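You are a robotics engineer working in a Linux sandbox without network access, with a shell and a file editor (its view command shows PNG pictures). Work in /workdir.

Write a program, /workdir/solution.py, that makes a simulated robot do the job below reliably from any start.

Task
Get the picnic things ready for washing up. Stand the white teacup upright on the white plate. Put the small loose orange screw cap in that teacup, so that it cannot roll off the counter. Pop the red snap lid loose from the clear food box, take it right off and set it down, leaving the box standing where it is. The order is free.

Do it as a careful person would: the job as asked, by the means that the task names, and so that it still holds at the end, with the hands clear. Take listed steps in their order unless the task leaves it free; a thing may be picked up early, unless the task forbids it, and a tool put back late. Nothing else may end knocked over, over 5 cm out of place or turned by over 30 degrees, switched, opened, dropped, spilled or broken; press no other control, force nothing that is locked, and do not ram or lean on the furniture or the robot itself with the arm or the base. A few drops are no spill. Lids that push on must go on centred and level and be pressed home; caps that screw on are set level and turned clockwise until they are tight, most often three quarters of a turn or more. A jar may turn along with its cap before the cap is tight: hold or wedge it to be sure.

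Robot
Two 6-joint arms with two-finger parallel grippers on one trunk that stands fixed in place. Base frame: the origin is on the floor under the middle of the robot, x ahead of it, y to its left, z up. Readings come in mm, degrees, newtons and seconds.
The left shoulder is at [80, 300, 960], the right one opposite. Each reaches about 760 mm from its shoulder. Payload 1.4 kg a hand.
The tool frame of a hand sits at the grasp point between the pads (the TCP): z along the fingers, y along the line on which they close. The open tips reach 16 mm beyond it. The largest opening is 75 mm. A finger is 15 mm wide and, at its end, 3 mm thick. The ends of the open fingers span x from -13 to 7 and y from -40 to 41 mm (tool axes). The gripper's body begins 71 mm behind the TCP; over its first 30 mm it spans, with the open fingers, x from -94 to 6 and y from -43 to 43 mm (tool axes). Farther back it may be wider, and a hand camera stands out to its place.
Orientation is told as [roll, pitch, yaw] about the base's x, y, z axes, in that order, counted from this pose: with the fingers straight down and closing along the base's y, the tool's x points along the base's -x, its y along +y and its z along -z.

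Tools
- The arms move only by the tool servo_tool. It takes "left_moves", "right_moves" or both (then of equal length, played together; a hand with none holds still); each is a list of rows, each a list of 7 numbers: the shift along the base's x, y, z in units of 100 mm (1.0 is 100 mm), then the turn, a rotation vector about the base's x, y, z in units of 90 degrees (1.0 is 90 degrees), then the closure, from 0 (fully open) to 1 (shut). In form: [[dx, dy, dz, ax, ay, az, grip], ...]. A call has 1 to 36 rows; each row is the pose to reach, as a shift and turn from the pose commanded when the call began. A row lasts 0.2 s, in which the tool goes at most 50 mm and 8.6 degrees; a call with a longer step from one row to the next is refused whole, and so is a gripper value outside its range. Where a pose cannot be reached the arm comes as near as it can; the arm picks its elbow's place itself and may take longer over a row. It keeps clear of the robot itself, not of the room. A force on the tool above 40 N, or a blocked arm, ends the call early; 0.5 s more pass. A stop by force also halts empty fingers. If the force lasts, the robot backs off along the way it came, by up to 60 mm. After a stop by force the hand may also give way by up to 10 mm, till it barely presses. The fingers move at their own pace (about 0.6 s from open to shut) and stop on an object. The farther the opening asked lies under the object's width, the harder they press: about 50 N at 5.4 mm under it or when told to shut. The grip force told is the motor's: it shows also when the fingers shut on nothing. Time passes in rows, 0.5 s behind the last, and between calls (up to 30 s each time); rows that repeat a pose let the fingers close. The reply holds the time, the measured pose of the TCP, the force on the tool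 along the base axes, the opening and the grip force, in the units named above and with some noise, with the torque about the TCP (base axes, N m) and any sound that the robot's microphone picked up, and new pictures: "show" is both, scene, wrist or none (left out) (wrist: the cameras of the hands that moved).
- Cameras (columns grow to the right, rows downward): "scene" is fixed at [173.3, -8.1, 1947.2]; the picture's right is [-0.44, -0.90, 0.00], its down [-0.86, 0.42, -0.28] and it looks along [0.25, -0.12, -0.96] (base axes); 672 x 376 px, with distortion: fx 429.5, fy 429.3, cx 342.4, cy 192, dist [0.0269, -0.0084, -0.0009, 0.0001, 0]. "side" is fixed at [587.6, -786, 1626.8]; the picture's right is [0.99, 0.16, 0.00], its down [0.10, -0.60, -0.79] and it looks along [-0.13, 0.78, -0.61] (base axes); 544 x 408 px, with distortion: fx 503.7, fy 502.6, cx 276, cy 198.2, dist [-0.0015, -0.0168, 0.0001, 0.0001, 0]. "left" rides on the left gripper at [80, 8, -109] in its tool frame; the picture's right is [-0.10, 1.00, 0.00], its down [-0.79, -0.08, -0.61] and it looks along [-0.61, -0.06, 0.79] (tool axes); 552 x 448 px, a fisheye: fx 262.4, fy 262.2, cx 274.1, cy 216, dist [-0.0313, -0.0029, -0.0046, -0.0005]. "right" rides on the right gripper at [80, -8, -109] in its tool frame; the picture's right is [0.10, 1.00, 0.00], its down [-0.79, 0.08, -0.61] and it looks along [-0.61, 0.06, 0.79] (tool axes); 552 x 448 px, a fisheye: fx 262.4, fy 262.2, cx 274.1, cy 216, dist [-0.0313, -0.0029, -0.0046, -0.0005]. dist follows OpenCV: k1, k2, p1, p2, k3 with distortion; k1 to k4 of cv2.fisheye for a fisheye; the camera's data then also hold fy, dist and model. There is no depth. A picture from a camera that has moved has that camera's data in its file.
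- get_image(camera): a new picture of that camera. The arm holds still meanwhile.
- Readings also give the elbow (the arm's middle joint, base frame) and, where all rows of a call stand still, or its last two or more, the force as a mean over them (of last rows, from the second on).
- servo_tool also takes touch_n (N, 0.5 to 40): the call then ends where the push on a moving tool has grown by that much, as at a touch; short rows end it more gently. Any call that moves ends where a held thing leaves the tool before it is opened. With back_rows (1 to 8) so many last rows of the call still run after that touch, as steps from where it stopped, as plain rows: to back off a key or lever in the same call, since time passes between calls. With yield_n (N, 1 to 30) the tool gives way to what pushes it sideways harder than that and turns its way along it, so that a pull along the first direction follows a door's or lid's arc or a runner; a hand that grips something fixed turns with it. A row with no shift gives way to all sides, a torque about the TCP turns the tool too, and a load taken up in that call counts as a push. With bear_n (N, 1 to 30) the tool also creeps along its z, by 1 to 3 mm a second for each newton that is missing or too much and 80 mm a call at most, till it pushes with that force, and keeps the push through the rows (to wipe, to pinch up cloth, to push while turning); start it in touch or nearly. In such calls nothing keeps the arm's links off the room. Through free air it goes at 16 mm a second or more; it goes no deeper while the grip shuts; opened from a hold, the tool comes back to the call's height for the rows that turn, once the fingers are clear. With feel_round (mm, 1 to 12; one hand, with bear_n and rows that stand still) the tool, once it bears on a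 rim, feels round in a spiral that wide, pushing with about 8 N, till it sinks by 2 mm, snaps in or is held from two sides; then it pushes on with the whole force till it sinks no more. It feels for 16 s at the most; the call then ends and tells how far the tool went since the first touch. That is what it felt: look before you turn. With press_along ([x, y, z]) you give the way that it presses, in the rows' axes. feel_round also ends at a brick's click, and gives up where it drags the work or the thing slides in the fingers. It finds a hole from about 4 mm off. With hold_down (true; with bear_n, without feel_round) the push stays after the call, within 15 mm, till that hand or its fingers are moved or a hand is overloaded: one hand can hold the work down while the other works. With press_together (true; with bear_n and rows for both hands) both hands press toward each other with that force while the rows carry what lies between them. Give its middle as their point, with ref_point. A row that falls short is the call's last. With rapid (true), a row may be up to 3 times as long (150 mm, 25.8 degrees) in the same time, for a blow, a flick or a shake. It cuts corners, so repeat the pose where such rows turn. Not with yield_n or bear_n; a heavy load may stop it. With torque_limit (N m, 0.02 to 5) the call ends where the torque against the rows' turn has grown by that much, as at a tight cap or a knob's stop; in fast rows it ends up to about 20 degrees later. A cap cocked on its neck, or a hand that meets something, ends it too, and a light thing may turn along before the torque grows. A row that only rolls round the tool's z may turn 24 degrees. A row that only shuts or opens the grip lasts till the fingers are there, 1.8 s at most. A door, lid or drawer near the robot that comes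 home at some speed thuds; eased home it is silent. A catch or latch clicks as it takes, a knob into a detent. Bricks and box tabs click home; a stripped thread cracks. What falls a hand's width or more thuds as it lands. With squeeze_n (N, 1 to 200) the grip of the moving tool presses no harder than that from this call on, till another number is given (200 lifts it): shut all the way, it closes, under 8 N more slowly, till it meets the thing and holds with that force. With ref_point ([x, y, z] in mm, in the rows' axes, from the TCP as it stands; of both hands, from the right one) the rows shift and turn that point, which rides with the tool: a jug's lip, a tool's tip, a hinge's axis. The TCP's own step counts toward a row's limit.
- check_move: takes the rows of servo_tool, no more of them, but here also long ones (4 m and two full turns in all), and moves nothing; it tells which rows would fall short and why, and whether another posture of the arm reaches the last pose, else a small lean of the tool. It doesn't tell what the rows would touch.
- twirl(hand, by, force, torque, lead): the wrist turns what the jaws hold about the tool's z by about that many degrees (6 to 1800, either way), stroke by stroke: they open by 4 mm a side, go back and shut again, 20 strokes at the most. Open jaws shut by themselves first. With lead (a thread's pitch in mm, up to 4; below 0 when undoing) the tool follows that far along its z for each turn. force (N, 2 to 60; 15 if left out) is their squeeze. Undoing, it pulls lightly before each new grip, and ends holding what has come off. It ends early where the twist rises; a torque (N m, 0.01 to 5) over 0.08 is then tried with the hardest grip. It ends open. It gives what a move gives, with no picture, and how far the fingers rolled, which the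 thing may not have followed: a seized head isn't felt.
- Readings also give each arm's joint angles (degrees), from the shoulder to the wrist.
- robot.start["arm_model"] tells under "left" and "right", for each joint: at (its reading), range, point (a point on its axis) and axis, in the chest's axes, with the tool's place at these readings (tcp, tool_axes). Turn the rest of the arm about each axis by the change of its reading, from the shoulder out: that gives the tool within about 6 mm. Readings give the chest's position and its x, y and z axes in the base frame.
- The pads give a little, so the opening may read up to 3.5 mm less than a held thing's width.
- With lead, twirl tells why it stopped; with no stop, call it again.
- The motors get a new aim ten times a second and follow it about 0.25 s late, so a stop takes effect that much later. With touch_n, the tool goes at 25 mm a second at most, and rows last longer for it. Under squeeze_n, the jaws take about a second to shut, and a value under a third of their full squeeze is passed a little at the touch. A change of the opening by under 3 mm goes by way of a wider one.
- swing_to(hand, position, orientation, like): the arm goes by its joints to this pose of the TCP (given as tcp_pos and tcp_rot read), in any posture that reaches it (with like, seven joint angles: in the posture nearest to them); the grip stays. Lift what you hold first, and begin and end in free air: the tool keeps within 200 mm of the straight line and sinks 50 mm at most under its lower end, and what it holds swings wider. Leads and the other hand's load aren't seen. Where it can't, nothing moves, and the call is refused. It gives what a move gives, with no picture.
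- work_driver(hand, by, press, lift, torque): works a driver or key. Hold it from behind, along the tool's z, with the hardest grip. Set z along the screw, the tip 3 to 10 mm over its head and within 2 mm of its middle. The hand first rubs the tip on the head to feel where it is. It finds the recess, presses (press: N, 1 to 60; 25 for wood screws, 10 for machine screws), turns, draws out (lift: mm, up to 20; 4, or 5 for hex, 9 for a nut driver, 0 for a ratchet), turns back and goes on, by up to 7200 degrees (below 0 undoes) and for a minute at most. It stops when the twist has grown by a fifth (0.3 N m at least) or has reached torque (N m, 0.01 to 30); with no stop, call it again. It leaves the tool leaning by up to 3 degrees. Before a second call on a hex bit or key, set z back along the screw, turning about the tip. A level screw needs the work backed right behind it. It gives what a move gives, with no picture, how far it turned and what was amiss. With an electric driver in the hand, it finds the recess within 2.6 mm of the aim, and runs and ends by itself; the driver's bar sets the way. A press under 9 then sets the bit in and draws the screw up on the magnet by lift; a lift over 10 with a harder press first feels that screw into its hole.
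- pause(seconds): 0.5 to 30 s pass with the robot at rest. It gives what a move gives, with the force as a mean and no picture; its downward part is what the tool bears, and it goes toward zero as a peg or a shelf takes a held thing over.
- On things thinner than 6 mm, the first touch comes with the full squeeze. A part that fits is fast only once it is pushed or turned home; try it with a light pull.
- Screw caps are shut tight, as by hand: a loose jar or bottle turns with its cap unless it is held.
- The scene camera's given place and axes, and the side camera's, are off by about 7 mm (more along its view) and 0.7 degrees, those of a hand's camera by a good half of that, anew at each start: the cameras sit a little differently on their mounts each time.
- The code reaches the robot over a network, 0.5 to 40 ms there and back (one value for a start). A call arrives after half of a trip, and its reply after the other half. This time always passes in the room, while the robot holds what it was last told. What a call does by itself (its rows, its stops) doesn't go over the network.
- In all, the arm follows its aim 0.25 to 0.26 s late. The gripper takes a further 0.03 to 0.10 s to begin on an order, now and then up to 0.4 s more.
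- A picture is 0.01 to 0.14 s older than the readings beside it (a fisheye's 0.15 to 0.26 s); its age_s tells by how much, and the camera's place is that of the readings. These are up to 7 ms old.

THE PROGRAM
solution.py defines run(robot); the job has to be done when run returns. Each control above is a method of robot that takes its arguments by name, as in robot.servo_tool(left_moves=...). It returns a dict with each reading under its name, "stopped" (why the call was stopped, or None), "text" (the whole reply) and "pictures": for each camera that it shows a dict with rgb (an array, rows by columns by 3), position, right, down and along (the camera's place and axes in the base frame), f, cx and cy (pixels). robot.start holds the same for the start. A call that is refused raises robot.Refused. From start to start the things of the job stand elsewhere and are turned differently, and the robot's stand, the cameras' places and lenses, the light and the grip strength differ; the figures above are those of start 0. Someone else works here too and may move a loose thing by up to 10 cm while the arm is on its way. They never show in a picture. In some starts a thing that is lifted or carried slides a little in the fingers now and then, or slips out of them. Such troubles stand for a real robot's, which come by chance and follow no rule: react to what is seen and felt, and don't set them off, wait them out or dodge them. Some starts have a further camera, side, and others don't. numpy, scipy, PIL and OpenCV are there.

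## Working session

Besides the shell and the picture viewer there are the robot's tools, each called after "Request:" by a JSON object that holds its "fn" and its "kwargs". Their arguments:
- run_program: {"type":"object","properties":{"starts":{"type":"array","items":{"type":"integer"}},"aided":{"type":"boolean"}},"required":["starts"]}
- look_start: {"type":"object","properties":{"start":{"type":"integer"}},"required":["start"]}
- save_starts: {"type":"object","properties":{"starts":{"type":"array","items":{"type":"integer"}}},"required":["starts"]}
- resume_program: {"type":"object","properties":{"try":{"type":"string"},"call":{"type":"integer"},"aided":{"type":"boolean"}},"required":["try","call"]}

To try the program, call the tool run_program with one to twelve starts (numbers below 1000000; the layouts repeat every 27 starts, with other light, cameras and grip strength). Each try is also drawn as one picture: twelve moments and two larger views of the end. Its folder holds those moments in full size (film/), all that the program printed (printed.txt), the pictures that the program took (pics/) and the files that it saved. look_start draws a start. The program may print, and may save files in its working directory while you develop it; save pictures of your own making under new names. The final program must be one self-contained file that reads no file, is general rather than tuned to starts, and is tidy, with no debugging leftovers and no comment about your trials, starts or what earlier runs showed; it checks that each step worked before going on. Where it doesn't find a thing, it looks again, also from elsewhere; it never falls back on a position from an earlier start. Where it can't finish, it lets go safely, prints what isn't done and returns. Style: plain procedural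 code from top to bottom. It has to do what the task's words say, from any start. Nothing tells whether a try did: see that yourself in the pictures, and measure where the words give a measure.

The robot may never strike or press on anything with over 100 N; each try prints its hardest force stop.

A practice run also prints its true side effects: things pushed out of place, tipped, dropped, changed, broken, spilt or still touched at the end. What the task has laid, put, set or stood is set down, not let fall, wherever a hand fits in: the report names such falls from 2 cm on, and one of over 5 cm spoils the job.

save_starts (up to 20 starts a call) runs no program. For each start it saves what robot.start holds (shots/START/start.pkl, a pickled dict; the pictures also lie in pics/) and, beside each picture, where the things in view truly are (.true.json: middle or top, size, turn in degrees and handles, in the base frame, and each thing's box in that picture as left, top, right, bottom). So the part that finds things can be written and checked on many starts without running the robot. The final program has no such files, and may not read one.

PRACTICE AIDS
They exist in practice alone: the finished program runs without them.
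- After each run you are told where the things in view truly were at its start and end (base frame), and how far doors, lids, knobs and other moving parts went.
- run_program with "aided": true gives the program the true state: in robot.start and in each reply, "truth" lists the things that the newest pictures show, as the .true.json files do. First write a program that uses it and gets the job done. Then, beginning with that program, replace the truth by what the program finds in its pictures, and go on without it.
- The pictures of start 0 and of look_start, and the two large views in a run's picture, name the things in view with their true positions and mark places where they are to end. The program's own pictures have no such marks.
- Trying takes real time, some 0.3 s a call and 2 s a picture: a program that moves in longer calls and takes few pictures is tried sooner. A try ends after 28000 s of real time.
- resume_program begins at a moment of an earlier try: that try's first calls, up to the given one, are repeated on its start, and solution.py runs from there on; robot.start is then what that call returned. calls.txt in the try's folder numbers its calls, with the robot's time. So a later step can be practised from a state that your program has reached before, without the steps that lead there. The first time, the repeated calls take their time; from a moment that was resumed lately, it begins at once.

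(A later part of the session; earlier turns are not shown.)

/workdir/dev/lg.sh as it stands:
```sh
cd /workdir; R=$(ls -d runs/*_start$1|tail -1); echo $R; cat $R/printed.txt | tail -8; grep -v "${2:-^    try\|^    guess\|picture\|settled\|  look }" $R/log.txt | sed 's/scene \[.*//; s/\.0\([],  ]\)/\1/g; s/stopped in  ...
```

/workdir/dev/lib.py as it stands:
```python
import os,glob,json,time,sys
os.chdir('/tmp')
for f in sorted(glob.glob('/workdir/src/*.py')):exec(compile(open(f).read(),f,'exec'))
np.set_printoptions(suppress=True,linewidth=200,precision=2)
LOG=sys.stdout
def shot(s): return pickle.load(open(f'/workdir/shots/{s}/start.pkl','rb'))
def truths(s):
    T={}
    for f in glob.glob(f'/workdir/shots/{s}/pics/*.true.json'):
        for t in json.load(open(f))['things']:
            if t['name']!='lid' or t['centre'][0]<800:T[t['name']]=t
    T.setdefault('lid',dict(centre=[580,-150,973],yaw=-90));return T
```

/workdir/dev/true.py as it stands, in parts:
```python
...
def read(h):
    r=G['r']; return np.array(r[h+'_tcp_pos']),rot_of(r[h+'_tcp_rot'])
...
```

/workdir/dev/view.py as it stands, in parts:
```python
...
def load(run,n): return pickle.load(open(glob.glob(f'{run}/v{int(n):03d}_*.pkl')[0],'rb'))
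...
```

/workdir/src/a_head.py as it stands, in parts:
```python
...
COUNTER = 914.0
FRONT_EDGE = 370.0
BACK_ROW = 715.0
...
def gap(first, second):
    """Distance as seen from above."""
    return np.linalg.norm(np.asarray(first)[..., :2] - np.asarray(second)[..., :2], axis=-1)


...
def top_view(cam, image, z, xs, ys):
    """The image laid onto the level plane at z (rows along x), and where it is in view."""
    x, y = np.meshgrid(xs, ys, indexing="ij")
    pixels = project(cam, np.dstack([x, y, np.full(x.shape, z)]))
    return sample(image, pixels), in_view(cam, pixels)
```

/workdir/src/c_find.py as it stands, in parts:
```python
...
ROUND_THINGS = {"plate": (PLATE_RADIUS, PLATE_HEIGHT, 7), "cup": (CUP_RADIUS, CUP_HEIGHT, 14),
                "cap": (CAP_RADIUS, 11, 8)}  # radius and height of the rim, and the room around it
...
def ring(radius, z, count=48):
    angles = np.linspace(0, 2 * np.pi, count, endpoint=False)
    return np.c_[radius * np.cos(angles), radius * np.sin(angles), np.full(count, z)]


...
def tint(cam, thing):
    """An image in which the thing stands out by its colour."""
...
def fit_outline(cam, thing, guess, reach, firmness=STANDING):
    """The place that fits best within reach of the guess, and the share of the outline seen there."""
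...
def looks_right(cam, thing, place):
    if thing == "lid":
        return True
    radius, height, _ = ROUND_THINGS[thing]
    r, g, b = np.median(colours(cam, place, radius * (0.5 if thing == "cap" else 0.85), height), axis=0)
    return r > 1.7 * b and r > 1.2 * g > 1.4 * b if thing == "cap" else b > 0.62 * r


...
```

```bash
cd /workdir; sh dev/lg.sh 35 "^    try\|^    guess\|settled\|  look \|^      [lr] t\|travel\|TRUE survey\|survey \|riding\|  rim" 170 | tail -n +8 | tr '\n' ';' | sed 's/;    picture/ P/g' | tr ';' '\n' | head -90
```

```text
    picture 1 scene
  orange 0.0
STATE {'cap': False, 'cup': np.False_, 'lid': False}
  found plate [648.6, -42.8, 914, 0]
  found cup [574.1, 213.6, 914, -124] P 2 right
  found cap [462.7, -74.2, 914, 0]
CAP left {'left': 8, 'right': inf} {'left': 31, 'right': 16} P 3 left
  check cap [462.7, -74.2, 914, 0] off [0, 0, 0, 0] share 0
  TRUE check cup [565, 213.4, 945] -124 0 plate [640, -42, 924] 173 0 cap [422, -154, 922] -125 0 box [580, -250, 944] -90 0 lid [580, -250, 973] -90 0
  REFOUND cap [438.1, -134.9, 914, 0] P 4 left
  check cap [438.1, -134.9, 914, 0] off [0, 0, 0, 0] share 0
  TRUE check cup [565, 213.4, 945] -124 0 plate [640, -42, 924] 173 0 cap [421, -157, 922] -125 0 box [580, -250, 944] -90 0 lid [580, -250, 973] -90 0
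  REFOUND cap [427.2, -160.2, 914, 0] P 5 left
  check cap [427.1, -159.5, 914, 0] off [-0.1, 0.7, 0, 0] share 100
  TRUE check cup [565, 213.4, 945] -124 0 plate [640, -42, 924] 173 0 cap [421, -157, 922] -125 0 box [580, -250, 944] -90 0 lid [580, -250, 973] -90 0 P 6 left
  check cap [426.9, -159.2, 914, 0] off [-0.2, 0.4, 0, 0] share 100
  TRUE check cup [565, 213.4, 945] -124 0 plate [640, -42, 924] 173 0 cap [421, -157, 922] -125 0 box [580, -250, 944] -90 0 lid [580, -250, 973] -90 0
  release 10 [565.4, 214.9, 1012.4] [578.4, 212.7, 950.4] P 7 left
  check cup [569.8, 210.1, 914, -124] off [-4.2, -3.5, 0, 0] share 89
  TRUE check cup [565, 213.4, 945] -124 0 plate [640, -42, 924] 173 0 cap [557, 219, 1023] -84 9 box [580, -250, 944] -90 0 lid [580, -250, 973] -90 0 P 8 left
  check cup [568.4, 209.9, 914, -124] off [-1.4, -0.2, 0, 0] share 80
  TRUE check cup [565, 213.4, 945] -124 0 plate [640, -42, 924] 173 0 cap [556, 215, 1006] -84 9 box [580, -250, 944] -90 0 lid [580, -250, 973] -90 0 P 9 left
  orange 168.8
  TRUE released cup [565, 213.4, 945] -124 0 plate [640, -42, 924] 173 0 cap [568, 213, 929] -84 0 box [580, -250, 944] -90 0 lid [580, -250, 973] -90 0 P 10 scene
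  orange 661.5
STATE {'cap': True, 'cup': np.False_, 'lid': False}
  found plate [643.7, -44.5, 914, 0]
  found cup [569.4, 209.8, 914, -124]
CUP 71.7 left -10 62 1 P 11 left
  check cup [569.8, 211.5, 914, -124] off [0.4, 1.7, 0, 0] share 88
  TRUE check cup [565, 213.4, 945] -124 0 plate [640, -42, 924] 173 0 cap [568, 213, 929] -84 0 box [580, -250, 944] -90 0 lid [580, -250, 973] -90 0 P 12 left
  check cup [568.9, 212, 914, -124] off [-0.9, 0.5, 0, 0] share 65
  TRUE check cup [565, 213.4, 945] -124 0 plate [640, -42, 924] 173 0 cap [568, 213, 929] -84 0 box [580, -250, 944] -90 0 lid [580, -250, 973] -90 0 P 13 left
  check plate [643.7, -44.5, 914, 0] off [0, 0, 0, 0] share 0
  TRUE check cup [642.7, -22.9, 964] -117 8 plate [647, -141, 924] 166 0 cap [642, -30, 948] -80 8 box [566, -282, 944] -79 0 lid [566, -282, 973] -79 0 P 14 scene
  REFOUND plate [653.9, -144.6, 914, 0]
TROUBLE the plate is out of reach with this grip P 15 scene
  cup on plate 0.62730134 [-44, -60, 9]
STATE {'cap': False, 'cup': False, 'lid': False}
  found plate [654, -143.4, 914, 0]
  cup on plate 0.62730134 [-44, -60, 9] P 16 right
  found cup [662.1, -464.3, 914, -60]
  found cap [429.9, 439.5, 914, 0]
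CAP right {'left': inf, 'right': 24} {'left': 15, 'right': None}
PASS P 17 left
  check cap [435.4, 437.1, 914, 0] off [5.5, -2.5, 0, 0] share 100
  TRUE check cup [414.9, 439.5, 945] -43 0 plate [647, -141, 924] 166 0 cap [423, 439, 929] -6 0 box [566, -282, 944] -79 0 lid [566, -282, 973] -79 0 P 18 left
  check cap [435.4, 437.1, 914, 0] off [0, 0, 0, 0] share 0
  TRUE check cup [420, 439.7, 947] -44 10 plate [647, -141, 924] 166 0 cap [426, 439, 931] -6 10 box [566, -282, 944] -79 0 lid [566, -282, 973] -79 0 P 19 scene
  REFOUND cap None
TROUBLE the cap is no longer where it was P 20 scene
  cup on plate 0.3462938 [-64, -40, 9]
STATE {'cap': False, 'cup': False, 'lid': False}
  found plate [653.1, -142.8, 914, 0]
  cup on plate 0.3462938 [-64, -40, 9] P 21 right
  found cup [659, -507.1, 914, 40]
  found cap [433.4, 437.7, 914, 0]
CAP right {'left': inf, 'right': 24} {'left': 15, 'right': None}
PASS P 22 left
  check cap [448.1, 427.8, 914, 0] off [14.8, -9.9, 0, 0] share 100
  TRUE check cup [426.8, 431.4, 945] -49 0 plate [647, -141, 924] 166 0 cap [435, 430, 929] -12 0 box [566, -282, 944] -79 0 lid [566, -282, 973] -79 0
  REFOUND cap [448.1, 427.8, 914, 0] P 23 left
  check cap [447.1, 428.5, 914, 0] off [-1, 0.7, 0, 0] share 100
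  TRUE check cup [428, 431.6, 945] -50 0 plate [647, -141, 924] 166 0 cap [435, 430, 929] -12 0 box [566, -282, 944] -79 0 lid [566, -282, 973] -79 0 P 24 left
  check cap [447.1, 428.5, 914, 0] off [0, 0, 0, 0] share 0
  TRUE check cup [435, 430.6, 947] -50 12 plate [647, -141, 924] 166 0 cap [439, 429, 932] -12 12 box [566, -282, 944] -79 0 lid [566, -282, 973] -79 0 P 25 scene
  REFOUND cap None
TROUBLE the cap is no longer where it was P 26 scene
  cup on plate 0.40647802 [-64, -40, 9]
STATE {'cap': False, 'cup': False, 'lid': False}
  found plate [652.6, -142.3, 914, 0]
  cup on plate 0.40647802 [-64, -40, 9] P 27 right P 28 right
  found cup [660.7, -462.9, 914, -132]
  found cap [446, 426.4, 914, 0]
CAP right {'left': inf, 'right': 24} {'left': 15, 'right': None}
PASS P 29 left
  check cap [455, 421.9, 914, 0] off [9, -4.4, 0, 0] share 100
  TRUE check cup [434.6, 425.3, 945] -48 0 plate [647, -141, 924] 166 0 cap [443, 424, 929] -11 0 box [566, -282, 944] -79 0 lid [566, -282, 973] -79 0
  REFOUND cap [455, 422, 914, 0] P 30 left
  check cap [454.2, 422.2, 914, 0] off [-0.7, 0.3, 0, 0] share 100
  TRUE check cup [434.6, 425.3, 945] -48 0 plate [647, -141, 924] 166 0 cap [443, 424, 929] -11 0 box [566, -282, 944] -79 0 lid [566, -282, 973] -79 0 P 31 left
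  check cap [454.2, 422.2, 914, 0] off [0, 0, 0, 0] share 0
  TRUE check cup [441.8, 425.4, 947] -49 12 plate [647, -141, 924] 166 0 cap [446, 424, 932] -11 12 box [566, -282, 944] -79 0 lid [566, -282, 973] -79 0 P 32 scene
  REFOUND cap None
TROUBLE the cap is no longer where it was P 33 scene
  cup on plate 0.58850145 [-42, -60, 9]
STATE {'cap': False, 'cup': False, 'lid': False}
  found plate [652.4, -142.4, 914, 0]
  cup on plate 0.58850145 [-42, -60, 9] P 34 right
  found cup [658.7, -507.4, 914, 40]
```

View /workdir/runs/049_start35/film.png

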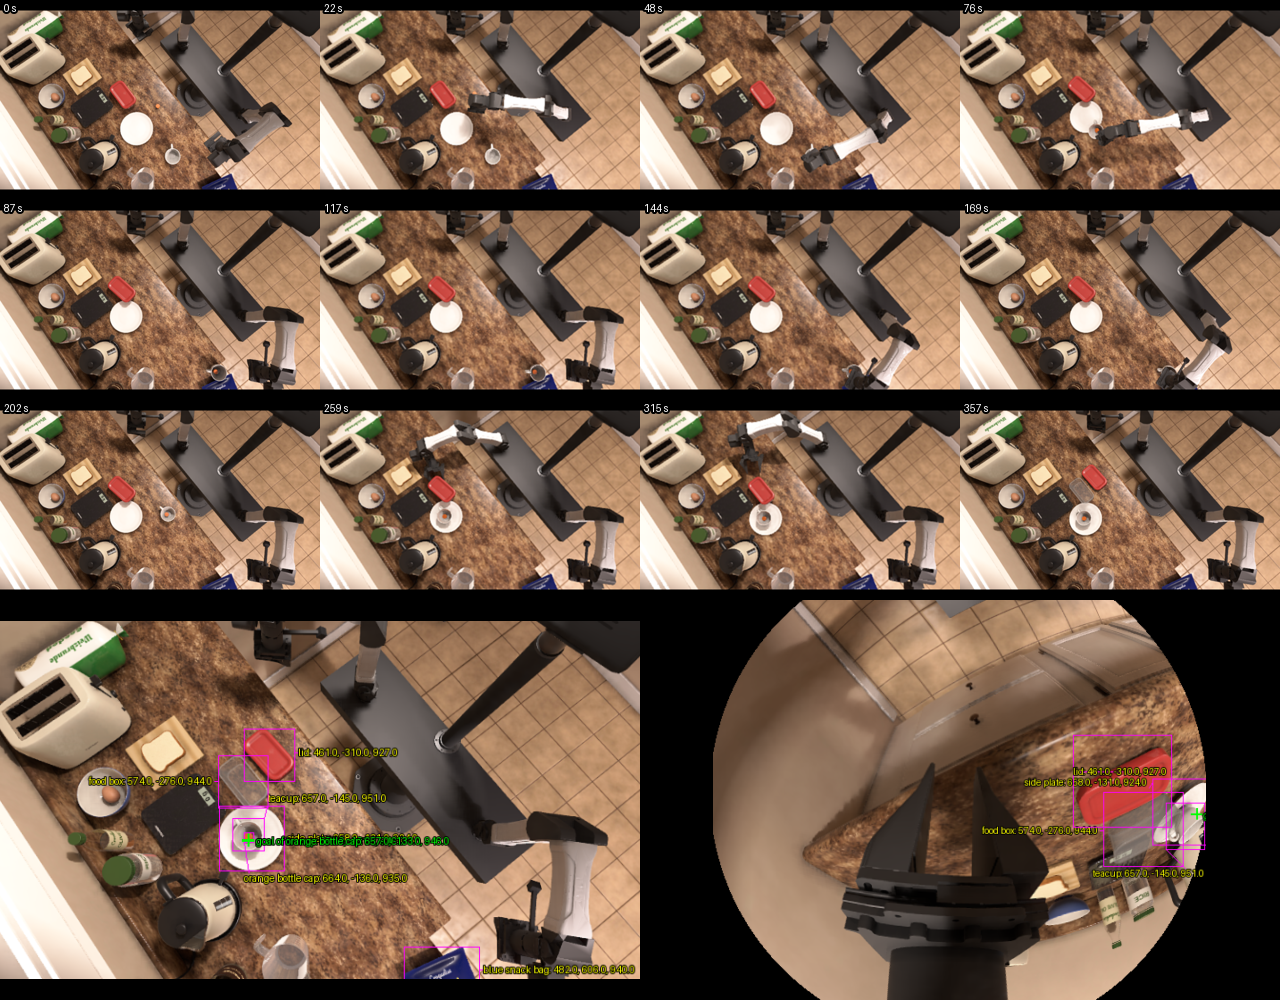

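```bash
cd /workdir; sed -n '/^CUP/,/picture 15/p' runs/049_start35/log.txt | grep -v "^    try\|^    guess\|TRUE" | sed 's/scene \[.*//; s/\.0\([],  ]\)/\1/g' | cut -c1-170 | head -50; for s in 37 38 41 42 44 45 46; do echo $s $(grep "^CUP" runs/049_start$s/log.txt) $(grep -A1 "check plate" runs/049_start$s/log.txt | grep -o "TRUE check cup \[[^]]*\] [-0-9.]* [0-9.]*"); done
```

```text
CUP 71.7 left -10 62 1
   travel left lift 4 spare 3 to [-1.4, 16.6, 96.4, 8.4, 78.7, 2.9]
      l t 62.9 [582.8, 250.2, 1014.1] open 32.6 F [-0.8, -0.5, 0.9]  
    look left 42 43 surprise 10.7 moved [2.6, -0.8, 4.1] 
    picture 11 left
  check cup [569.8, 211.5, 914, -124] off [0.4, 1.7, 0, 0] share 88
      l t 64.5 [583.4, 250.2, 995.6] open 32.6 F [0, 0.5, 2]  
    look left 51 51 surprise 2.5 moved [-0.3, 0.2, 1] 
    picture 12 left
  check cup [568.9, 212, 914, -124] off [-0.9, 0.5, 0, 0] share 65
      l t 66.5 [582.6, 249.9, 965.8] open 32.6 F [-0.4, 1.1, 1.1]  
    settled 1.8 after 0
      l t 68.6 [583, 249.7, 966.1] open 8.4 F [-0.4, -0.1, 2.7]  
      l t 71.1 [577.1, 250.9, 990.9] open 2.2 F [-1.5, 0.7, -3.7]  
      l t 72.2 [581.1, 250.8, 999.4] open 2.2 F [2.5, -0.1, -2.9]  
    settled 6.3 after 1
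      l t 76 [656.3, 8.2, 1011.1] open 2.2 F [-8.2, 5.3, -3.7]  
    look left 48 52 surprise 4.1 moved [1.1, 2.6, 0] 
    picture 13 left
  check plate [643.7, -44.5, 914, 0] off [0, 0, 0, 0] share 0
    picture 14 scene
  REFOUND plate [653.9, -144.6, 914, 0]
TROUBLE the plate is out of reach with this grip
   travel left lift 0 spare 2.5 to [-1.7, 16.4, 100.4, 4.5, 78.6, 3.3]
      l t 79.2 [582.9, 242.5, 998.7] open 2.2 F [6, -0.8, -0.4]  
      l t 82.2 [586.9, 247.7, 982.9] open 2.2 F [-0.1, -0.3, 2.4]  
      l t 83.5 [585.5, 248, 979.1] open 22 F [-1.6, -0.5, 1.6]  
   travel left lift 0 spare 3 to [42, 2, 91, 82, 90, 0]
      l t 87.4 [255.3, 477.3, 1028.3] open 22 F [-0.9, -0.7, -2]  
    picture 15 scene
CUP 23.2 left 15.2 20 1
   travel left lift 0 spare 4 to [24.1, 28.7, 59.7, 76.2, 80.1, -6]
      l t 177 [452.1, 450, 1019.1] open 31.9 F [-4.8, -1.6, -3.5]  
    look left 55 60 surprise 1 moved [0.3, 0.1, 0.4] 
    picture 40 left
  check cup [460.6, 409.4, 914, -56] off [-2.5, -0.1, 0, 0] share 96
      l t 178.6 [449, 448.1, 998.1] open 31.9 F [5.3, 3.4, 2]  
    look left 55 57 surprise 0.3 moved [0, 0, 0.2] 
    picture 41 left
  check cup [460, 408.5, 914, -56] off [-0.6, -0.9, 0, 0] share 95
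      l t 180.6 [448, 447.1, 968.7] open 31.9 F [2.2, 2.5, 0.3]  
    settled 1.5 after 0
      l t 182.9 [447.9, 447.2, 968.6] open 4.8 F [2.8, 2.5, -0.4]  
      l t 185 [444.6, 446.3, 1002.7] open 4.8 F [-4, -1.6, -4.5]  
    settled 4.5 after 0
      l t 189.6 [451.7, 54.9, 1004.8] open 4.5 F [-6.7, 4.2, -6.2]  
      l t 190.8 [448.7, 47.2, 1005.7] open 4.5 F [-5.3, 4.2, -5]  
      l t 193.7 [450.8, 43.8, 970.7] open 4.5 F [5.7, -2.3, 3.7]  
    look left 123 123 surprise 7 moved [0.2, 1.9, -1.3] 
    picture 42 left
37 CUP 52.7 left -9.0 50 -1 TRUE check cup [614.8, -6.5, 986.0] -26.0 1
38 CUP 45.3 left 10.2 41 1 TRUE check cup [618.5, 96.4, 981.0] -178.0 3
41 CUP 33.0 left -0.4 29 -1 TRUE check cup [542.3, 79.6, 983.0] -68.0 2
42 CUP 49.7 left -5.7 47 1 TRUE check cup [613.2, 46.2, 985.0] -30.0 1
44 CUP 65.3 left -21.4 62 -1 TRUE check cup [642.8, -42.5, 985.0] 89.0 1
45 CUP 54.0 left -9.3 50 -1 TRUE check cup [612.6, -8.0, 985.0] -74.0 2
46 CUP 69.7 left -5.0 59 1 TRUE check cup [632.0, -45.6, 984.0] -124.0 3
```

```bash
cd /workdir; for s in 37 38 41 42 44 45 46; do echo $s $(grep "^CUP" runs/049_start$s/log.txt) $(sed -n '/^CUP/,/check plate/p' runs/049_start$s/log.txt | grep -o "open [0-9.]*" | tail -5| tr -d 'open') $(grep -B1 "check plate" runs/049_start$s/log.txt | head -1); done; python3 dev/view.py "35:12,13,16+44:12+46:12+37:14" 3 0.8
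```

```text
37 CUP 52.7 left -9.0 50 -1 32.1 6.7 6.6 6.6 6.6 picture 13 left
38 CUP 45.3 left 10.2 41 1 32.4 5.2 5.2 5.2 4.6 picture 15 left
41 CUP 33.0 left -0.4 29 -1 31.7 4.1 4.1 4.1 4.1 picture 10 left
42 CUP 49.7 left -5.7 47 1 32.3 5.8 5.8 5.8 5.8 picture 12 left
44 CUP 65.3 left -21.4 62 -1 32.2 8.2 8.1 8.1 8.1 picture 10 left
45 CUP 54.0 left -9.3 50 -1 32.3 5.5 5.5 5.4 5.4 picture 10 left
46 CUP 69.7 left -5.0 59 1 32.2 7.2 6.1 6.1 6.1 picture 12 left
```

View /workdir/dev/a.png

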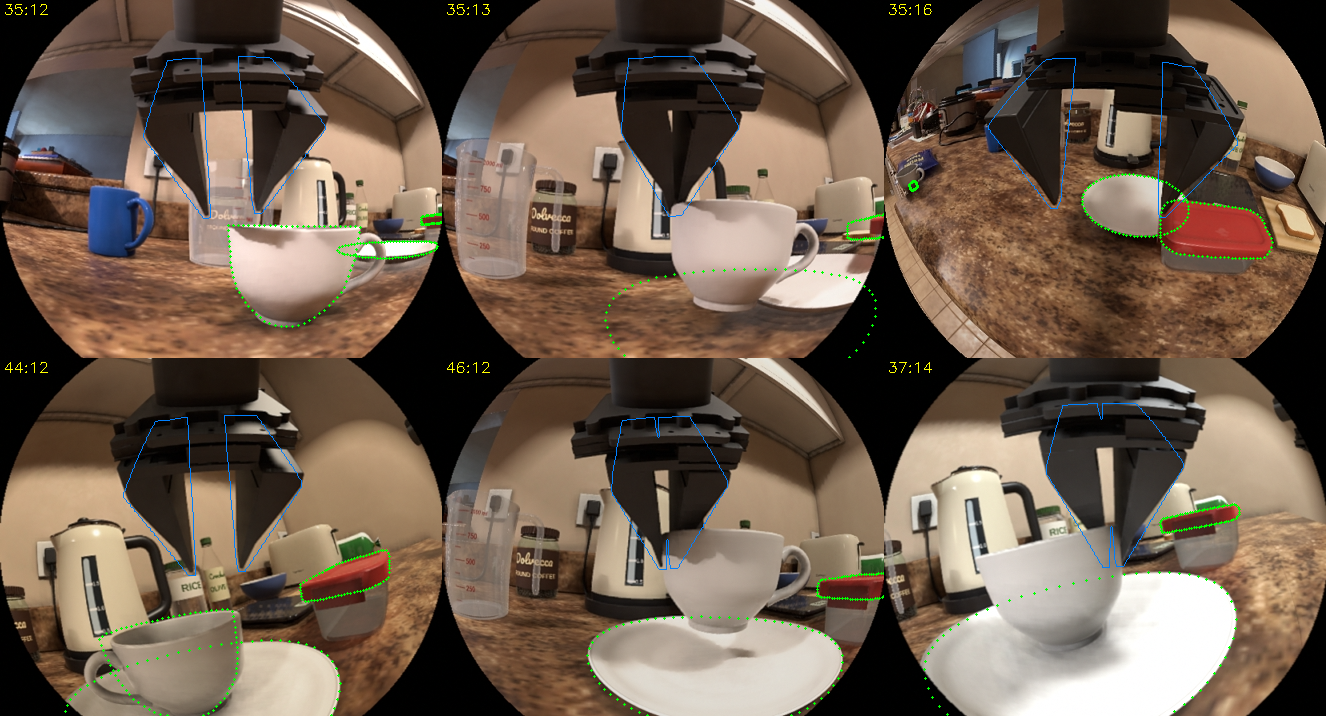

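```bash
cd /workdir; f() { grep -B${2} -m1 "TROUBLE" $1/log.txt | grep -v "^    guess\|settled" | sed 's/scene \[.*//; s/\.0\([],  ]\)/\1/g; s/ box \[.*//' | cut -c1-150; echo; }; f runs/049_start38 22; f runs/046_start9 18;  sed -n '/^POP/,/TROUBLE/p' runs/049_start45/log.txt | grep -v "settled\|look\|picture\|riding" | sed 's/\.0\([],  ]\)/\1/g' | cut -c1-110 | tail -20
```

```text
  TRUE check cup [641.5, 295.9, 945] -157 0 plate [620, 90, 924] -90 0 cap [469, -92, 922] 110 0
      l t 17.4 [469, -85.8, 943] open 45.9 F [0.5, 0.9, -0.4]  
    look left 91 91 surprise 3 moved [-0.2, 0, -1.5] 
    picture 3 left
  check cap [471.8, -89.8, 914, 0] off [-0.9, 0.5, 0, 0] share 100
  TRUE check cup [641.5, 295.9, 945] -157 0 plate [620, 90, 924] -90 0 cap [469, -92, 922] 110 0
      l t 19.1 [469.2, -88.5, 930.2] open 45.9 F [4, -3.6, 1]  
      l t 22.2 [468.8, -88.6, 930.4] open 25.4 F [-1.3, 2.5, -0.7]  
      l t 23.5 [470.2, -87.9, 949.9] open 25.4 F [-4.8, 4.5, -2.3]  
  release 10 [572.4, 278, 1010.7] [585.6, 277.5, 948.7]
   travel left lift 4 spare 3 to [-3.5, 39.4, 42.7, 65.3, 90.2, -1.9]
      l t 28.4 [571.3, 277.2, 1025.6] open 25.4 F [-0.3, 0.2, 1.7]  
    look left 43 44 surprise 5.8 moved [-0.6, -2.2, 0.6] 
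    picture 4 left
  check cup [577.1, 275.7, 914, -156] off [1.3, -3.3, 0, 0] share 19
  TRUE check cup [641.5, 295.9, 945] -157 0 plate [620, 90, 924] -90 0 cap [573, 271, 1015] 151 6
    picture 5 scene
    try cup [402.1, 337.1, 914, 0] 49 True
  cup on plate 0.48861137 [-14, -12, 9]
  REFOUND cup None
TROUBLE the cup is no longer where it was

  found cap [491.1, -215.4, 914, 0]
CAP left {'left': 8, 'right': inf} {'left': None, 'right': 27}
PASS
   travel right lift 0 spare 3 to [11.2, 20.7, 80.1, 52, 86.9, -0.8]
      r t 12.4 [482.2, -220.7, 986.2] open 45.8 F [-3.9, -2.5, -2.3]  
    look right 123 124 surprise 4 moved [3.7, -3, 1.5] 
    picture 2 right
  check cap [490.2, -216.1, 914, 0] off [-0.9, -0.7, 0, 0] share 93
  TRUE check cup [510.8, 223.2, 945] 60 0 plate [620, -10, 924] -90 0 cap [491, -219, 922] -141 0
      r t 14.6 [487.8, -217.5, 949.8] open 45.8 F [-0.2, -0.9, 1.5]  
    look right 107 107 surprise 1.6 moved [-0.9, 1.4, -0.8] 
    picture 3 right
  check cap [490.9, -215.4, 914, 0] off [0.7, 0.7, 0, 0] share 39
  TRUE check cup [510.8, 223.2, 945] 60 0 plate [620, -10, 924] -90 0 cap [491, -219, 922] -141 0
    try cap [490.9, -215.4, 914, 0] 38 True
    picture 4 scene
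  REFOUND cap None
TROUBLE the cap is no longer where it was

      r t 178.6 [379.6, -244.4, 991.2] open 26 F [0.6, 1.4, -2.8]  
   travel right lift 4 spare 9.1 to [-42, 2, 91, 82, 90, 0]
      r t 183.2 [250.3, -471.7, 1031.8] open 26 F [-1.4, 2.4, -1.8]  
      r t 184.1 [250.6, -472, 1029.8] open 26 F [-0.7, 2.4, -0.3]  
    try lid [471.2, -239.5, 965, 92.6] 72 True
    guess plate 622.5 -7.5 119
    try plate [622.8, -7.5, 914, 0] 100 True
  survey plate [622.8, -7.5, 914, 0]
  cup on plate 28.347382 [-8, -2, 9]
  survey cup [614.8, -9.5, 923, 0]
    guess cap 620 -15 120
    try cap [620.5, -15.6, 914, 0] 100 True
    guess cap 620 -17.5 120
    try cap [620.4, -17.8, 923, 0] 100 True
  survey cap [620.4, -17.8, 923, 0]
    try lid [467.6, -238.9, 918, 92.8] 100 True
  survey lid [467.6, -238.9, 918, 92.8]
  orange 618.8
  TRUE survey cup [615.6, -12, 951] -74 0 plate [620, -10, 924] -90 0 cap [618, -21, 935] 78 0 box [581, -247,
STATE {'cap': True, 'cup': np.True_, 'lid': np.True_}
```

```bash
cd /workdir; sed -n '/^POP/,/TROUBLE/{p;/TROUBLE/q}' runs/049_start45/log.txt | grep -v "settled\|look\|picture\|riding" | sed 's/\.0\([],  ]\)/\1/g' | cut -c1-110 | tail -19; python3 dev/view.py "38:1,4,5+046*_start9:3,4+35:15" 3 0.8
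```

```text
      r t 87.6 [560.2, -333.2, 942.3] open 75 F [1.1, -0.9, -1.5]  
      r t 89.6 [566.5, -317.1, 942] open 75 F [3.2, -2.7, -0.5]  
      r t 90.5 [566.7, -317.9, 947.3] open 75 F [3.2, -0.5, -0.3]  
      r t 91.5 [566.7, -318.1, 948] open 75 F [-3.3, 2.6, -0.4]  
      r t 93.4 [569.2, -311.4, 945] open 75 F [-5.3, 1, -0.4]  
      r t 94.3 [569.2, -311.3, 944.9] open 75 F [-4.2, 1.7, -1]  
      r t 96.1 [569.9, -310.6, 945] open 68.8 F [-3.2, 0.2, -0.4]  
      r t 97.2 [569.9, -310.5, 944.9] open 68.5 F [-3.2, 0.1, -0.1]  
  TIPS [-6.8, -51, 26.3] open 68.5 box [580, -250, 944] -90 0
      r t 98.1 [570.6, -310.5, 946.3] open 68.5 F [-7.8, 3.6, -2.7]  
      r t 99 [570.9, -309.8, 948.8] open 68.5 F [-6.7, 1.9, -1.1]  heard: pop
      r t 100.5 [570.9, -309.7, 948.1] open 68.4 F [4.1, -2.1, 1.9]  
      r t 101.4 [571.1, -308.7, 949.8] open 68.3 F [-3.5, -0.7, -0.8]  
  POPPED 4 False 68.3 [1, 1.3, 3.4]
      r t 102.7 [570.7, -310.3, 946.8] open 74.8 F [3.1, -0.6, 0.4]  heard: snap
      r t 106.7 [547.4, -361, 1002.5] open 74.8 F [2.7, -1.5, -1.4]  
  check box [583.4, -244.6, 914, 90.3] off [1.3, 1.9, 0, 0.1] share 89
  TRUE check box [581, -248, 944] -90 0 lid [581, -248, 973] -90 0
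TROUBLE the lid is still on fast
```

View /workdir/dev/a.png

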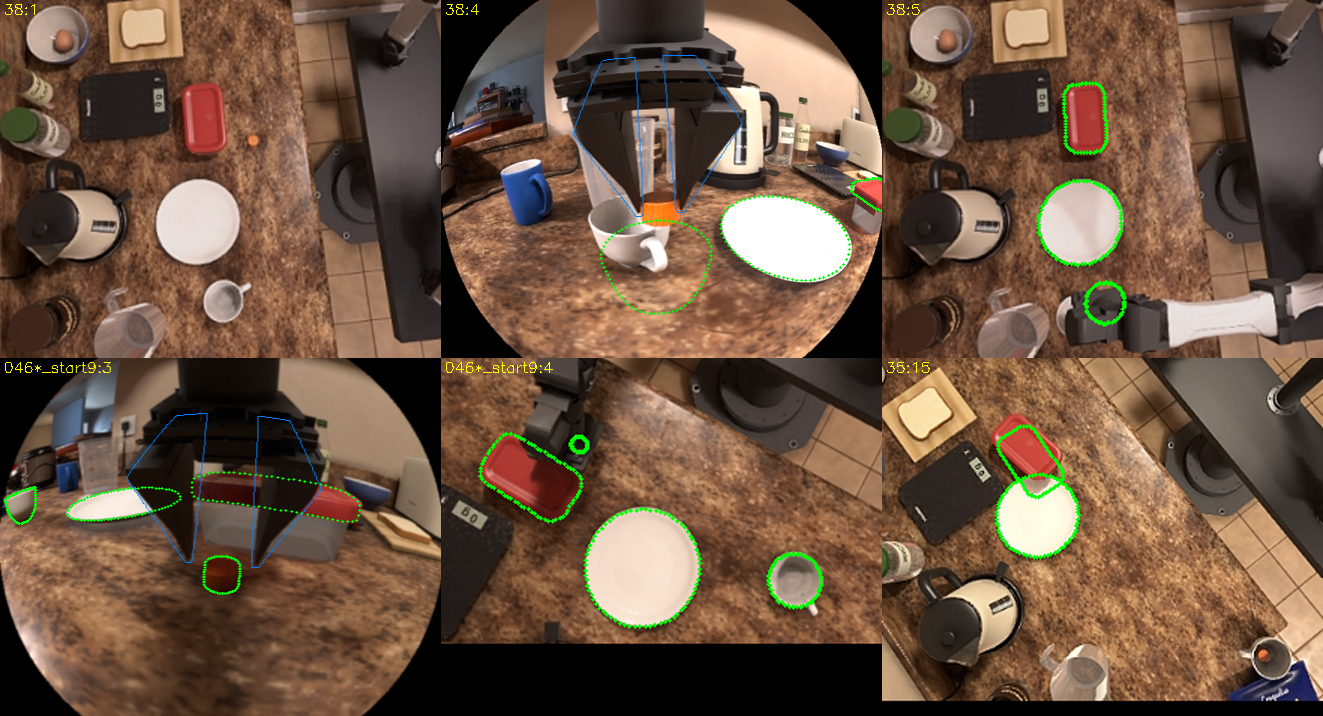

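```bash
cd /workdir; cat > dev/slides.py <<'EOF'
exec(open('/workdir/dev/view.py').read().split("if __name__")[0])
N={'teacup':'cup','orange bottle cap':'cap','lid':'lid'}
for pat in sys.argv[1:]:
  for run in sorted(glob.glob('/workdir/runs/'+pat)):
    out=[]
    for f in sorted(glob.glob(run+'/v*.pkl')):
        d=pickle.load(open(f,'rb'))
        if not d['load'] or not d['truth'] or 'fingers' not in d['cam']: continue
        for h,L in d['load'].items():
            P,R=d['pose'][h]; W=L@R.T+P; th='cap' if len(L)==24 else 'cup' if len(L)==48 and np.ptp(W[:,:2],axis=0).max()<120 else 'lid'
            for t in d['truth']:
                if N.get(t['name'])==th and t['centre'][0]<800:
                    mid=(W[:,2].max()+W[:,2].min())/2
                    out.append(f"{th}{f.split('/v')[-1][1:3]} {t['centre'][2]-mid:+.0f}/{t['tilt']:.0f}")
    print(run.split('/')[-1],*out)
EOF
python3 dev/slides.py "046*" "049*" "036*"
```

```text
046_start13 cap04 +0/17 cap05 +0/19 cup10 +1/3 cup11 +1/3 lid24 -2/3 lid25 -2/17 lid26 -2/15
046_start16 cap05 -0/20 cap06 +0/20 cup11 +2/3 cup12 +1/2 lid22 -2/8 lid23 -2/21 lid24 -2/17
046_start22 cap04 +1/17 cap07 +1/3 cap08 -0/2 cup13 +0/1 cup14 +0/1 lid24 -2/4 lid25 -2/18 lid26 -3/15
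046_start25 cap04 +0/9 cap07 -1/5 cap08 -2/5 cup13 -10/2 cup14 -9/4 lid25 -1/8
046_start6 cap04 +0/8 cap07 -1/2 cap08 +0/1 cup13 -1/1 cup14 +0/2 lid24 -2/10 lid25 -1/24 lid26 +3/16
046_start9 cap08 -0/8 cap11 +1/1 cap12 -0/1 cup17 +0/1 cup18 -0/0 lid28 -3/8 lid29 -2/22 lid30 -2/18
049_start35 cap07 +2/9 cap08 +2/9 cup13 -23/8 cup42 +1/2 cup48 +0/1 cup49 +1/1 lid63 -2/10 lid64 -1/24 lid65 +1/17
049_start37 cap04 -2/5 cap07 -2/4 cap08 -2/4 cup13 +0/1 cup14 +1/1 lid24 -2/9 lid25 -2/23 lid26 -2/20
049_start38 cap04 -3/6 cap09 -1/5 cap10 -1/5 cup15 -1/3 cup16 -2/5 lid26 -1/10 lid27 -1/24 lid28 -1/20
049_start41 cap04 -4/22 cap05 -7/22 cup10 +0/2 cup11 +0/2 lid21 -2/5 lid22 -2/19 lid23 -1/17
049_start42 cap06 -1/12 cap07 -0/12 cup12 +0/1 cup13 +0/0 lid23 -2/8 lid24 -2/22 lid25 -2/18
049_start44 cap04 +0/16 cap05 +2/16 cup10 +0/1 cup11 -1/2 lid21 -2/6 lid22 -3/21 lid23 -3/17
049_start45 cap04 +8/1 cap05 +2/5 cup10 -0/2 cup11 +1/2 lid25 -3/6 lid26 -2/20 lid27 -2/17
049_start46 cap06 -1/20 cap07 -0/21 cup12 -0/3 cup13 +1/4 lid23 -1/5 lid24 -1/19 lid25 -1/17
036_start16 cap05 -1/17 cap06 -1/15 cup11 +2/2 cup12 +1/2
036_start2 cap04 +0/31 cap05 +0/31 cup10 +1/2 cup11 +1/1 lid25 -1/9 lid26 -2/22 lid27 -1/19
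036_start5 cap04 -0/12 cap07 -25/10 cup12 -1/5 cup13 -0/6 lid26 -2/7 lid27 -1/22 lid28 -2/19
036_start6 cap04 +0/8 cap07 -1/4 cap08 -1/3 cup13 +0/2 cup14 +0/3
```

```bash
cd /workdir; sed -n '/^CUP/,/TRUE set/p' runs/046_start25/log.txt | grep -v "^    try\|^    guess\|look\|picture" | sed 's/scene \[.*//; s/\.0\([],  ]\)/\1/g; s/ box \[.*//' | cut -c1-130 | tail -19; echo; sed -n '/^CAP/,/TRUE released/p' runs/049_start41/log.txt | grep -v "^    try\|^    guess\|look\|picture" | sed 's/scene \[.*//; s/\.0\([],  ]\)/\1/g; s/ box \[.*//; s/cup .*cap/cap/' | cut -c1-130 | tail -17; grep -B14 -m1 TROUBLE runs/036_start5/log.txt | grep -v "^    try\|^    guess\|look\|picture" | sed 's/scene \[.*//; s/\.0\([],  ]\)/\1/g; s/ box \[.*//' | cut -c1-130;  python3 dev/view.py "046*_start25:12,13+41:4,5+036*_start5:7+45:4" 3 0.8 n
```

```text
  TRUE check cup [515.6, 263.4, 945] 148 0 plate [522, 0, 924] -74 0 cap [516, 263, 929] 20 0
      l t 74.6 [510.1, 222, 996.2] open 32.4 F [1.2, -0.2, 1.4]  
  check cup [514.6, 263.8, 914, 148] off [-0.5, 1.3, 0, 0] share 84
  TRUE check cup [515.6, 263.4, 945] 148 0 plate [522, 0, 924] -74 0 cap [516, 263, 929] 20 0
      l t 76.7 [511, 223.8, 966.3] open 32.4 F [5, -1.2, 1.2]  
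      l t 77.6 [511.4, 223.5, 967.4] open 32.4 F [-0.4, 0.8, -2.3]  
    settled 1.2 after 1
      l t 79.7 [512.5, 223.1, 968.3] open 4.6 F [2, -0.9, 0]  
      l t 81.8 [506.1, 223.7, 1000.8] open 4.2 F [-9.9, 2.7, -6]  
      l t 82.8 [510.7, 222.6, 1005.5] open 4.1 F [-4.4, 0.7, -3.1]  
    settled 1.3 after 1
      l t 86.3 [482.9, -19.6, 1006.2] open 3.4 F [-5.7, 6, -5.3]  
  check plate [522.1, 0.2, 914, 0] off [1.1, 0, 0, 0] share 83
  TRUE check cup [515.6, 1.8, 971] 102 2 plate [522, 0, 924] -74 0 cap [519, 6, 955] -82 178
      l t 88.9 [484.8, -24.4, 983.2] open 3.4 F [4.7, -3.7, 4.6]  
  TRUE down cup [520.6, -2.2, 952] 102 4 plate [522, 0, 924] -74 0 cap [525, 2, 937] -83 176
      l t 90.9 [485.1, -24.2, 983.8] open 32.5 F [-0.2, 1.1, -1.1]  
      l t 92.4 [483.7, -22.5, 1021.3] open 32.5 F [-8.8, 7.9, -5.1]  
  TRUE set cup [523.6, -4.2, 951] 102 0 plate [522, 0, 924] -74 0 cap [527, 0, 935] -83 180

   travel left lift 4 spare 3 to [-1.1, 36.6, 45.4, 79.3, 90.6, -0.7]
      l t 28.5 [512, 292.8, 1025.2] open 25.4 F [-2, 0.2, -0.9]  
  check cup [513.1, 296.4, 914, -24] off [-0.8, 3, 0, 0] share 87
  TRUE check cap [508, 295, 1015] 127 22
      l t 30 [510.4, 297.5, 1002] open 25.3 F [2.9, -0.6, -0.2]  
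      l t 31.1 [509.6, 295.7, 1014.7] open 25.3 F [5.2, 0.3, 1.8]  
      l t 32.2 [509.6, 295.4, 1010.3] open 25.3 F [2.6, 0.2, 1.8]  
    settled 0.6 after 2
  check cup [512.5, 296.6, 914, -24] off [-0.6, 0.2, 0, 0] share 98
  TRUE check cap [507, 298, 995] 127 22
      l t 35.4 [511.9, 295.4, 950.7] open 25.2 F [5.1, -0.1, 2.3]  
      l t 36.5 [512.1, 295.5, 950.1] open 25.2 F [3.9, 0.7, 6]  
    settled 1.9 after 1
      l t 37.9 [511.7, 295.4, 948.6] open 33.1 F [1.9, 0.6, 2.8]  
      l t 40.4 [509.4, 295.1, 1021.7] open 33.1 F [-5.5, 1.1, -2.2]  
  orange 229.5
  TRUE released cap [507, 298, 929] 128 0
    settled 2 after 0
      l t 49.4 [431.1, 0.6, 931.9] open 25.5 F [-0.7, 0.7, 0.8]  
      l t 50.7 [431.9, 0.4, 951.5] open 25.5 F [-6, 5, -3.3]  
  release 8 [563.6, 235.6, 1011.7] [571.3, 234.6, 947.7]
   travel left lift 4 spare 3 to [-8.1, 53.2, 14.7, 82.6, 89.8, 3.4]
      l t 54.6 [580.5, 233.8, 1020.2] open 25.7 F [-5.3, 0.3, -4.9]  
  check cup [564.5, 237.1, 914, -60] off [0, 0, 0, 0] share 0
  TRUE check cup [571.8, 230.8, 945] -60 0 plate [629, -100, 924] 94 0 cap [571, 230, 986] 176 10
  cup on plate 0.8991682 [-20, 22, 9]
  REFOUND cup None
TROUBLE the cup is no longer where it was
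```

View /workdir/dev/a.png

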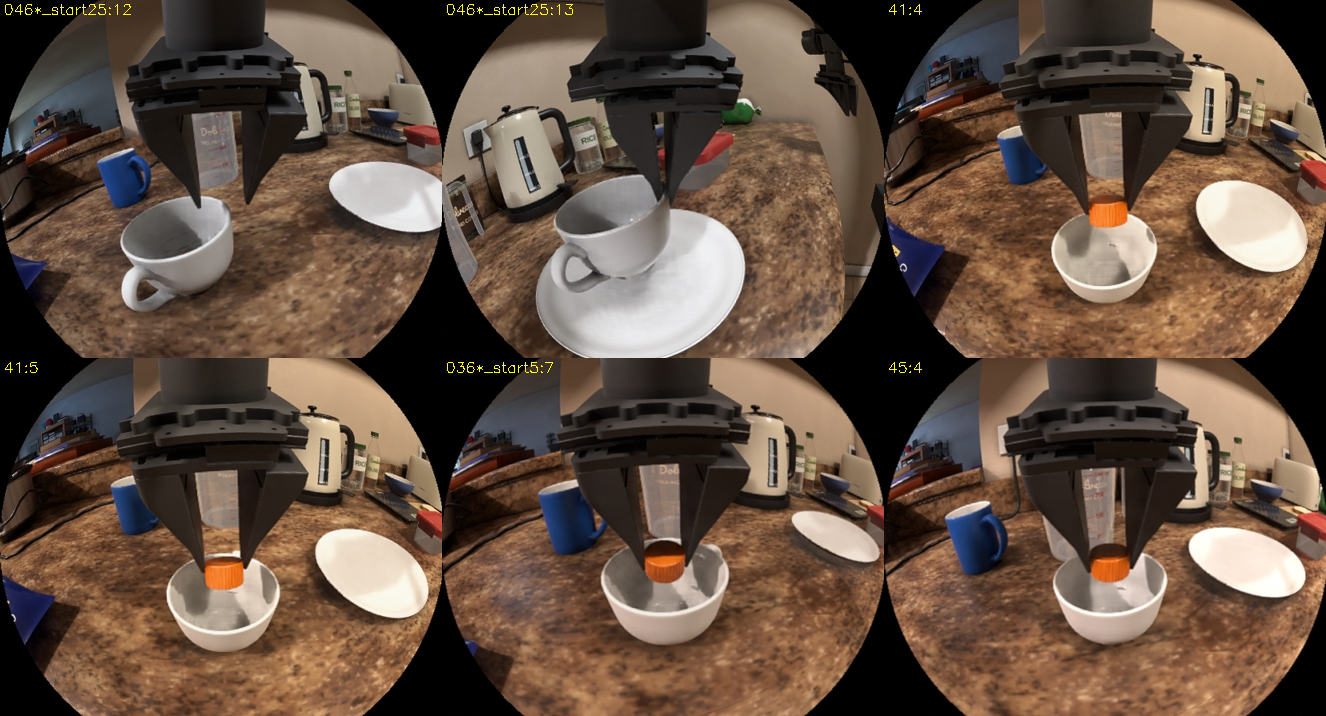

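```bash
cd /workdir; grep -h "try cup" runs/049_start35/log.txt | awk '{print $3,$4,$7,$8}' | sort | uniq | tr '\n' ';' | cut -c1-900; cat > /tmp/t.py <<'EOF'
exec(open('/workdir/dev/view.py').read().split("if __name__")[0])
log=lambda *a:None
xs, ys = np.arange(FRONT_EDGE - 120, BACK_ROW + 150, 2.5), np.arange(-750, 700, 2.5)
res={'cup':[],'cap':[]}
for s in range(40):
    cam=shot(s)['pictures']['scene'];T=truths(s)
    for thing,name in (('cup','teacup'),('cap','orange bottle cap')):
        radius, height, room_ = ROUND_THINGS[thing]
        view, seen = top_view(cam, tint(cam, thing), COUNTER + height, xs, ys)
        view, steps = cv2.GaussianBlur(view, (0, 0), 0.8), []
        for way in ring(1, 0, 24)[:, :2]:
            inner, outer = (np.round(way * r / 2.5).astype(int) for r in (radius - 6.5, radius + room_))
            steps.append((np.roll(view, inner, (0, 1)) - np.roll(view, outer, (0, 1))) * np.roll(seen, outer, (0, 1)))
        colour = top_view(cam, cam["rgb"], COUNTER + height, xs, ys)[0]
        d=2.5*cv2.distanceTransform((colour[..., 2] < 1.3 * colour[..., 0] + 15).astype(np.uint8), cv2.DIST_L2, 3)
        score=np.sort(steps, 0)[4:12].mean(0)*seen*((xs > FRONT_EDGE) & (xs < BACK_ROW + 15))[:, None]
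        while score.max()>0.36:
            i, j = np.unravel_index(score.argmax(), score.shape)
            g=np.array([xs[i], ys[j], COUNTER, 0.0])
            if gap(g,T[name]['centre'])>40:
                p,sh=fit_outline(cam,thing,g,6 if thing=='cap' else 12)
                if sh>0.45 and looks_right(cam,thing,p): res[thing].append((s,int(xs[i]),int(ys[j]-T['food box']['centre'][1]),int(d[i,j]),int(sh*100),int(score.max()*100)))
            cv2.circle(score, (int(j), int(i)), int(radius / 2.5) + 4, 0, -1)
print(res)
EOF
python3 /tmp/t.py
```

```text
[442.8, 6.6, 97 True;[463.1, 409.5, 82 True;[569.4, 209.8, 97 True;[574.1, 213.6, 97 True;[658.5, -510.9, 61 False;[658.7, -507.4, 62 True;[659.0, -507.1, 67 True;[660.7, -462.9, 56 True;[662.1, -464.3, 58 True;[702.8, -655.7, 18 True;[706.3, -665.5, 22 True;[728.5, -506.2, 50 True;[730.6, -509.1, 49 True;[730.9, -509.2, 50 True;/tmp/t.py:15: RuntimeWarning: overflow encountered in multiply
  d=2.5*cv2.distanceTransform((colour[..., 2] < 1.3 * colour[..., 0] + 15).astype(np.uint8), cv2.DIST_L2, 3)
Traceback (most recent call last):
  File "/tmp/t.py", line 22, in <module>
    if sh>0.45 and looks_right(cam,thing,p): res[thing].append((s,int(xs[i]),int(ys[j]-T['food box']['centre'][1]),int(d[i,j]),int(sh*100),int(score.max()*100)))
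                                                                                                                   ~~~^^^^^^^^
OverflowError: cannot convert float infinity to integer
```

```bash
cd /workdir; cat > /tmp/t3.py <<'EOF'
exec(open('/workdir/dev/view.py').read().split("if __name__")[0])
log=lambda *a:None
ims=[]
for run in sorted(glob.glob('/workdir/runs/04[69]*')):
    for f in sorted(glob.glob(run+'/v*.pkl')):
        d=pickle.load(open(f,'rb'))
        if not d['load'] or 'fingers' not in d['cam']: continue
        (h,L),=d['load'].items()
        P,R=d['pose'][h]; W=L@R.T+P
        if not(len(L)==48 and np.ptp(W[:,:2],axis=0).max()<120): continue
        t=[t for t in d['truth'] if t['name']=='teacup'][0]
        foot=W[:8].mean(0); g=np.r_[foot,0,0,0]
        out=[]
        for F in ([.15,.15,.03,0,.15,.15],[.3,.3,.03,0,.5,.5]):
            best=max((fit_outline(d['cam'],'cup',g-[0,0,dz,0,0,0],8,np.array(F)) for dz in (0,9,18)),key=lambda r:r[1])
            p,sh=best; out.append(f"{np.round(p-g,1).tolist()} {sh:.2f}")
        print(run[-11:],f[-12:-4],'true dz',round(t['centre'][2]-31-foot[2]),t['tilt'],*out)
        break
EOF
python3 /tmp/t3.py
```

```text
046_start13 010_left true dz 1 3 [1.9, -2.5, -0.8, 0.0, -6.4, -1.3] 0.34 [-1.3, 0.0, 1.4, 0.0, -3.6, 1.3] 0.37
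046_start16 11_right true dz 2 3 [-1.5, -1.1, 2.5, 0.0, 0.8, 2.1] 0.44 [-0.9, -0.6, 2.3, 0.0, 0.7, 2.4] 0.43
046_start22 013_left true dz 1 1 [-2.0, -0.3, 1.5, 0.0, 0.2, -2.0] 0.48 [-1.9, -0.2, 1.6, 0.0, 0.2, -1.8] 0.49
046_start25 013_left true dz -10 2 [3.4, -5.5, -7.6, 0.0, 0.4, -2.5] 0.53 [3.5, -5.5, -7.7, 0.0, 0.3, -2.5] 0.55
/046_start6 13_right true dz 0 1 [4.2, -1.3, -0.1, 0.0, -1.3, 1.0] 0.43 [3.6, -2.1, 0.4, 0.0, -0.9, 0.4] 0.45
/046_start9 017_left true dz 0 1 [-17.1, 3.1, 19.6, 0.0, -10.7, -10.2] 0.29 [-3.8, -0.8, 1.7, 0.0, -0.3, -0.6] 0.32
049_start35 013_left true dz -23 8 [1.9, 4.5, -19.7, 0.0, 2.3, 7.1] 0.63 [1.9, 4.5, -19.6, 0.0, 2.1, 7.0] 0.63
049_start37 013_left true dz 0 1 [-3.7, -1.3, 6.3, 0.0, -5.8, -2.5] 0.32 [-2.6, -2.6, 0.5, 0.0, -0.1, -0.2] 0.29
049_start38 015_left true dz -1 3 [2.9, 2.4, 0.7, 0.0, -3.2, 0.7] 0.43 [3.0, 1.8, 0.3, 0.0, -3.2, 0.0] 0.38
049_start41 010_left true dz 0 2 [0.8, 0.9, 0.5, 0.0, -2.0, 0.2] 0.46 [0.5, 1.0, 0.7, 0.0, -1.7, 0.3] 0.46
049_start42 012_left true dz 0 1 [-3.5, 6.0, 1.5, 0.0, 4.6, 4.2] 0.47 [0.3, 2.5, 0.7, 0.0, -0.1, -0.4] 0.51
049_start44 010_left true dz 0 1 [-13.6, 12.2, 5.4, 0.0, -0.7, 12.8] 0.39 [-13.8, 12.8, 5.2, 0.0, 0.1, 13.5] 0.41
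049_start45 010_left true dz 0 2 [-4.4, -1.5, 2.3, 0.0, 0.3, -2.2] 0.53 [-4.6, -0.9, 2.5, 0.0, 0.4, -1.4] 0.55
049_start46 012_left true dz 0 3 [7.1, 1.3, 1.5, 0.0, -4.2, -0.8] 0.43 [7.0, 0.8, 0.7, 0.0, -2.9, -0.4] 0.44
```

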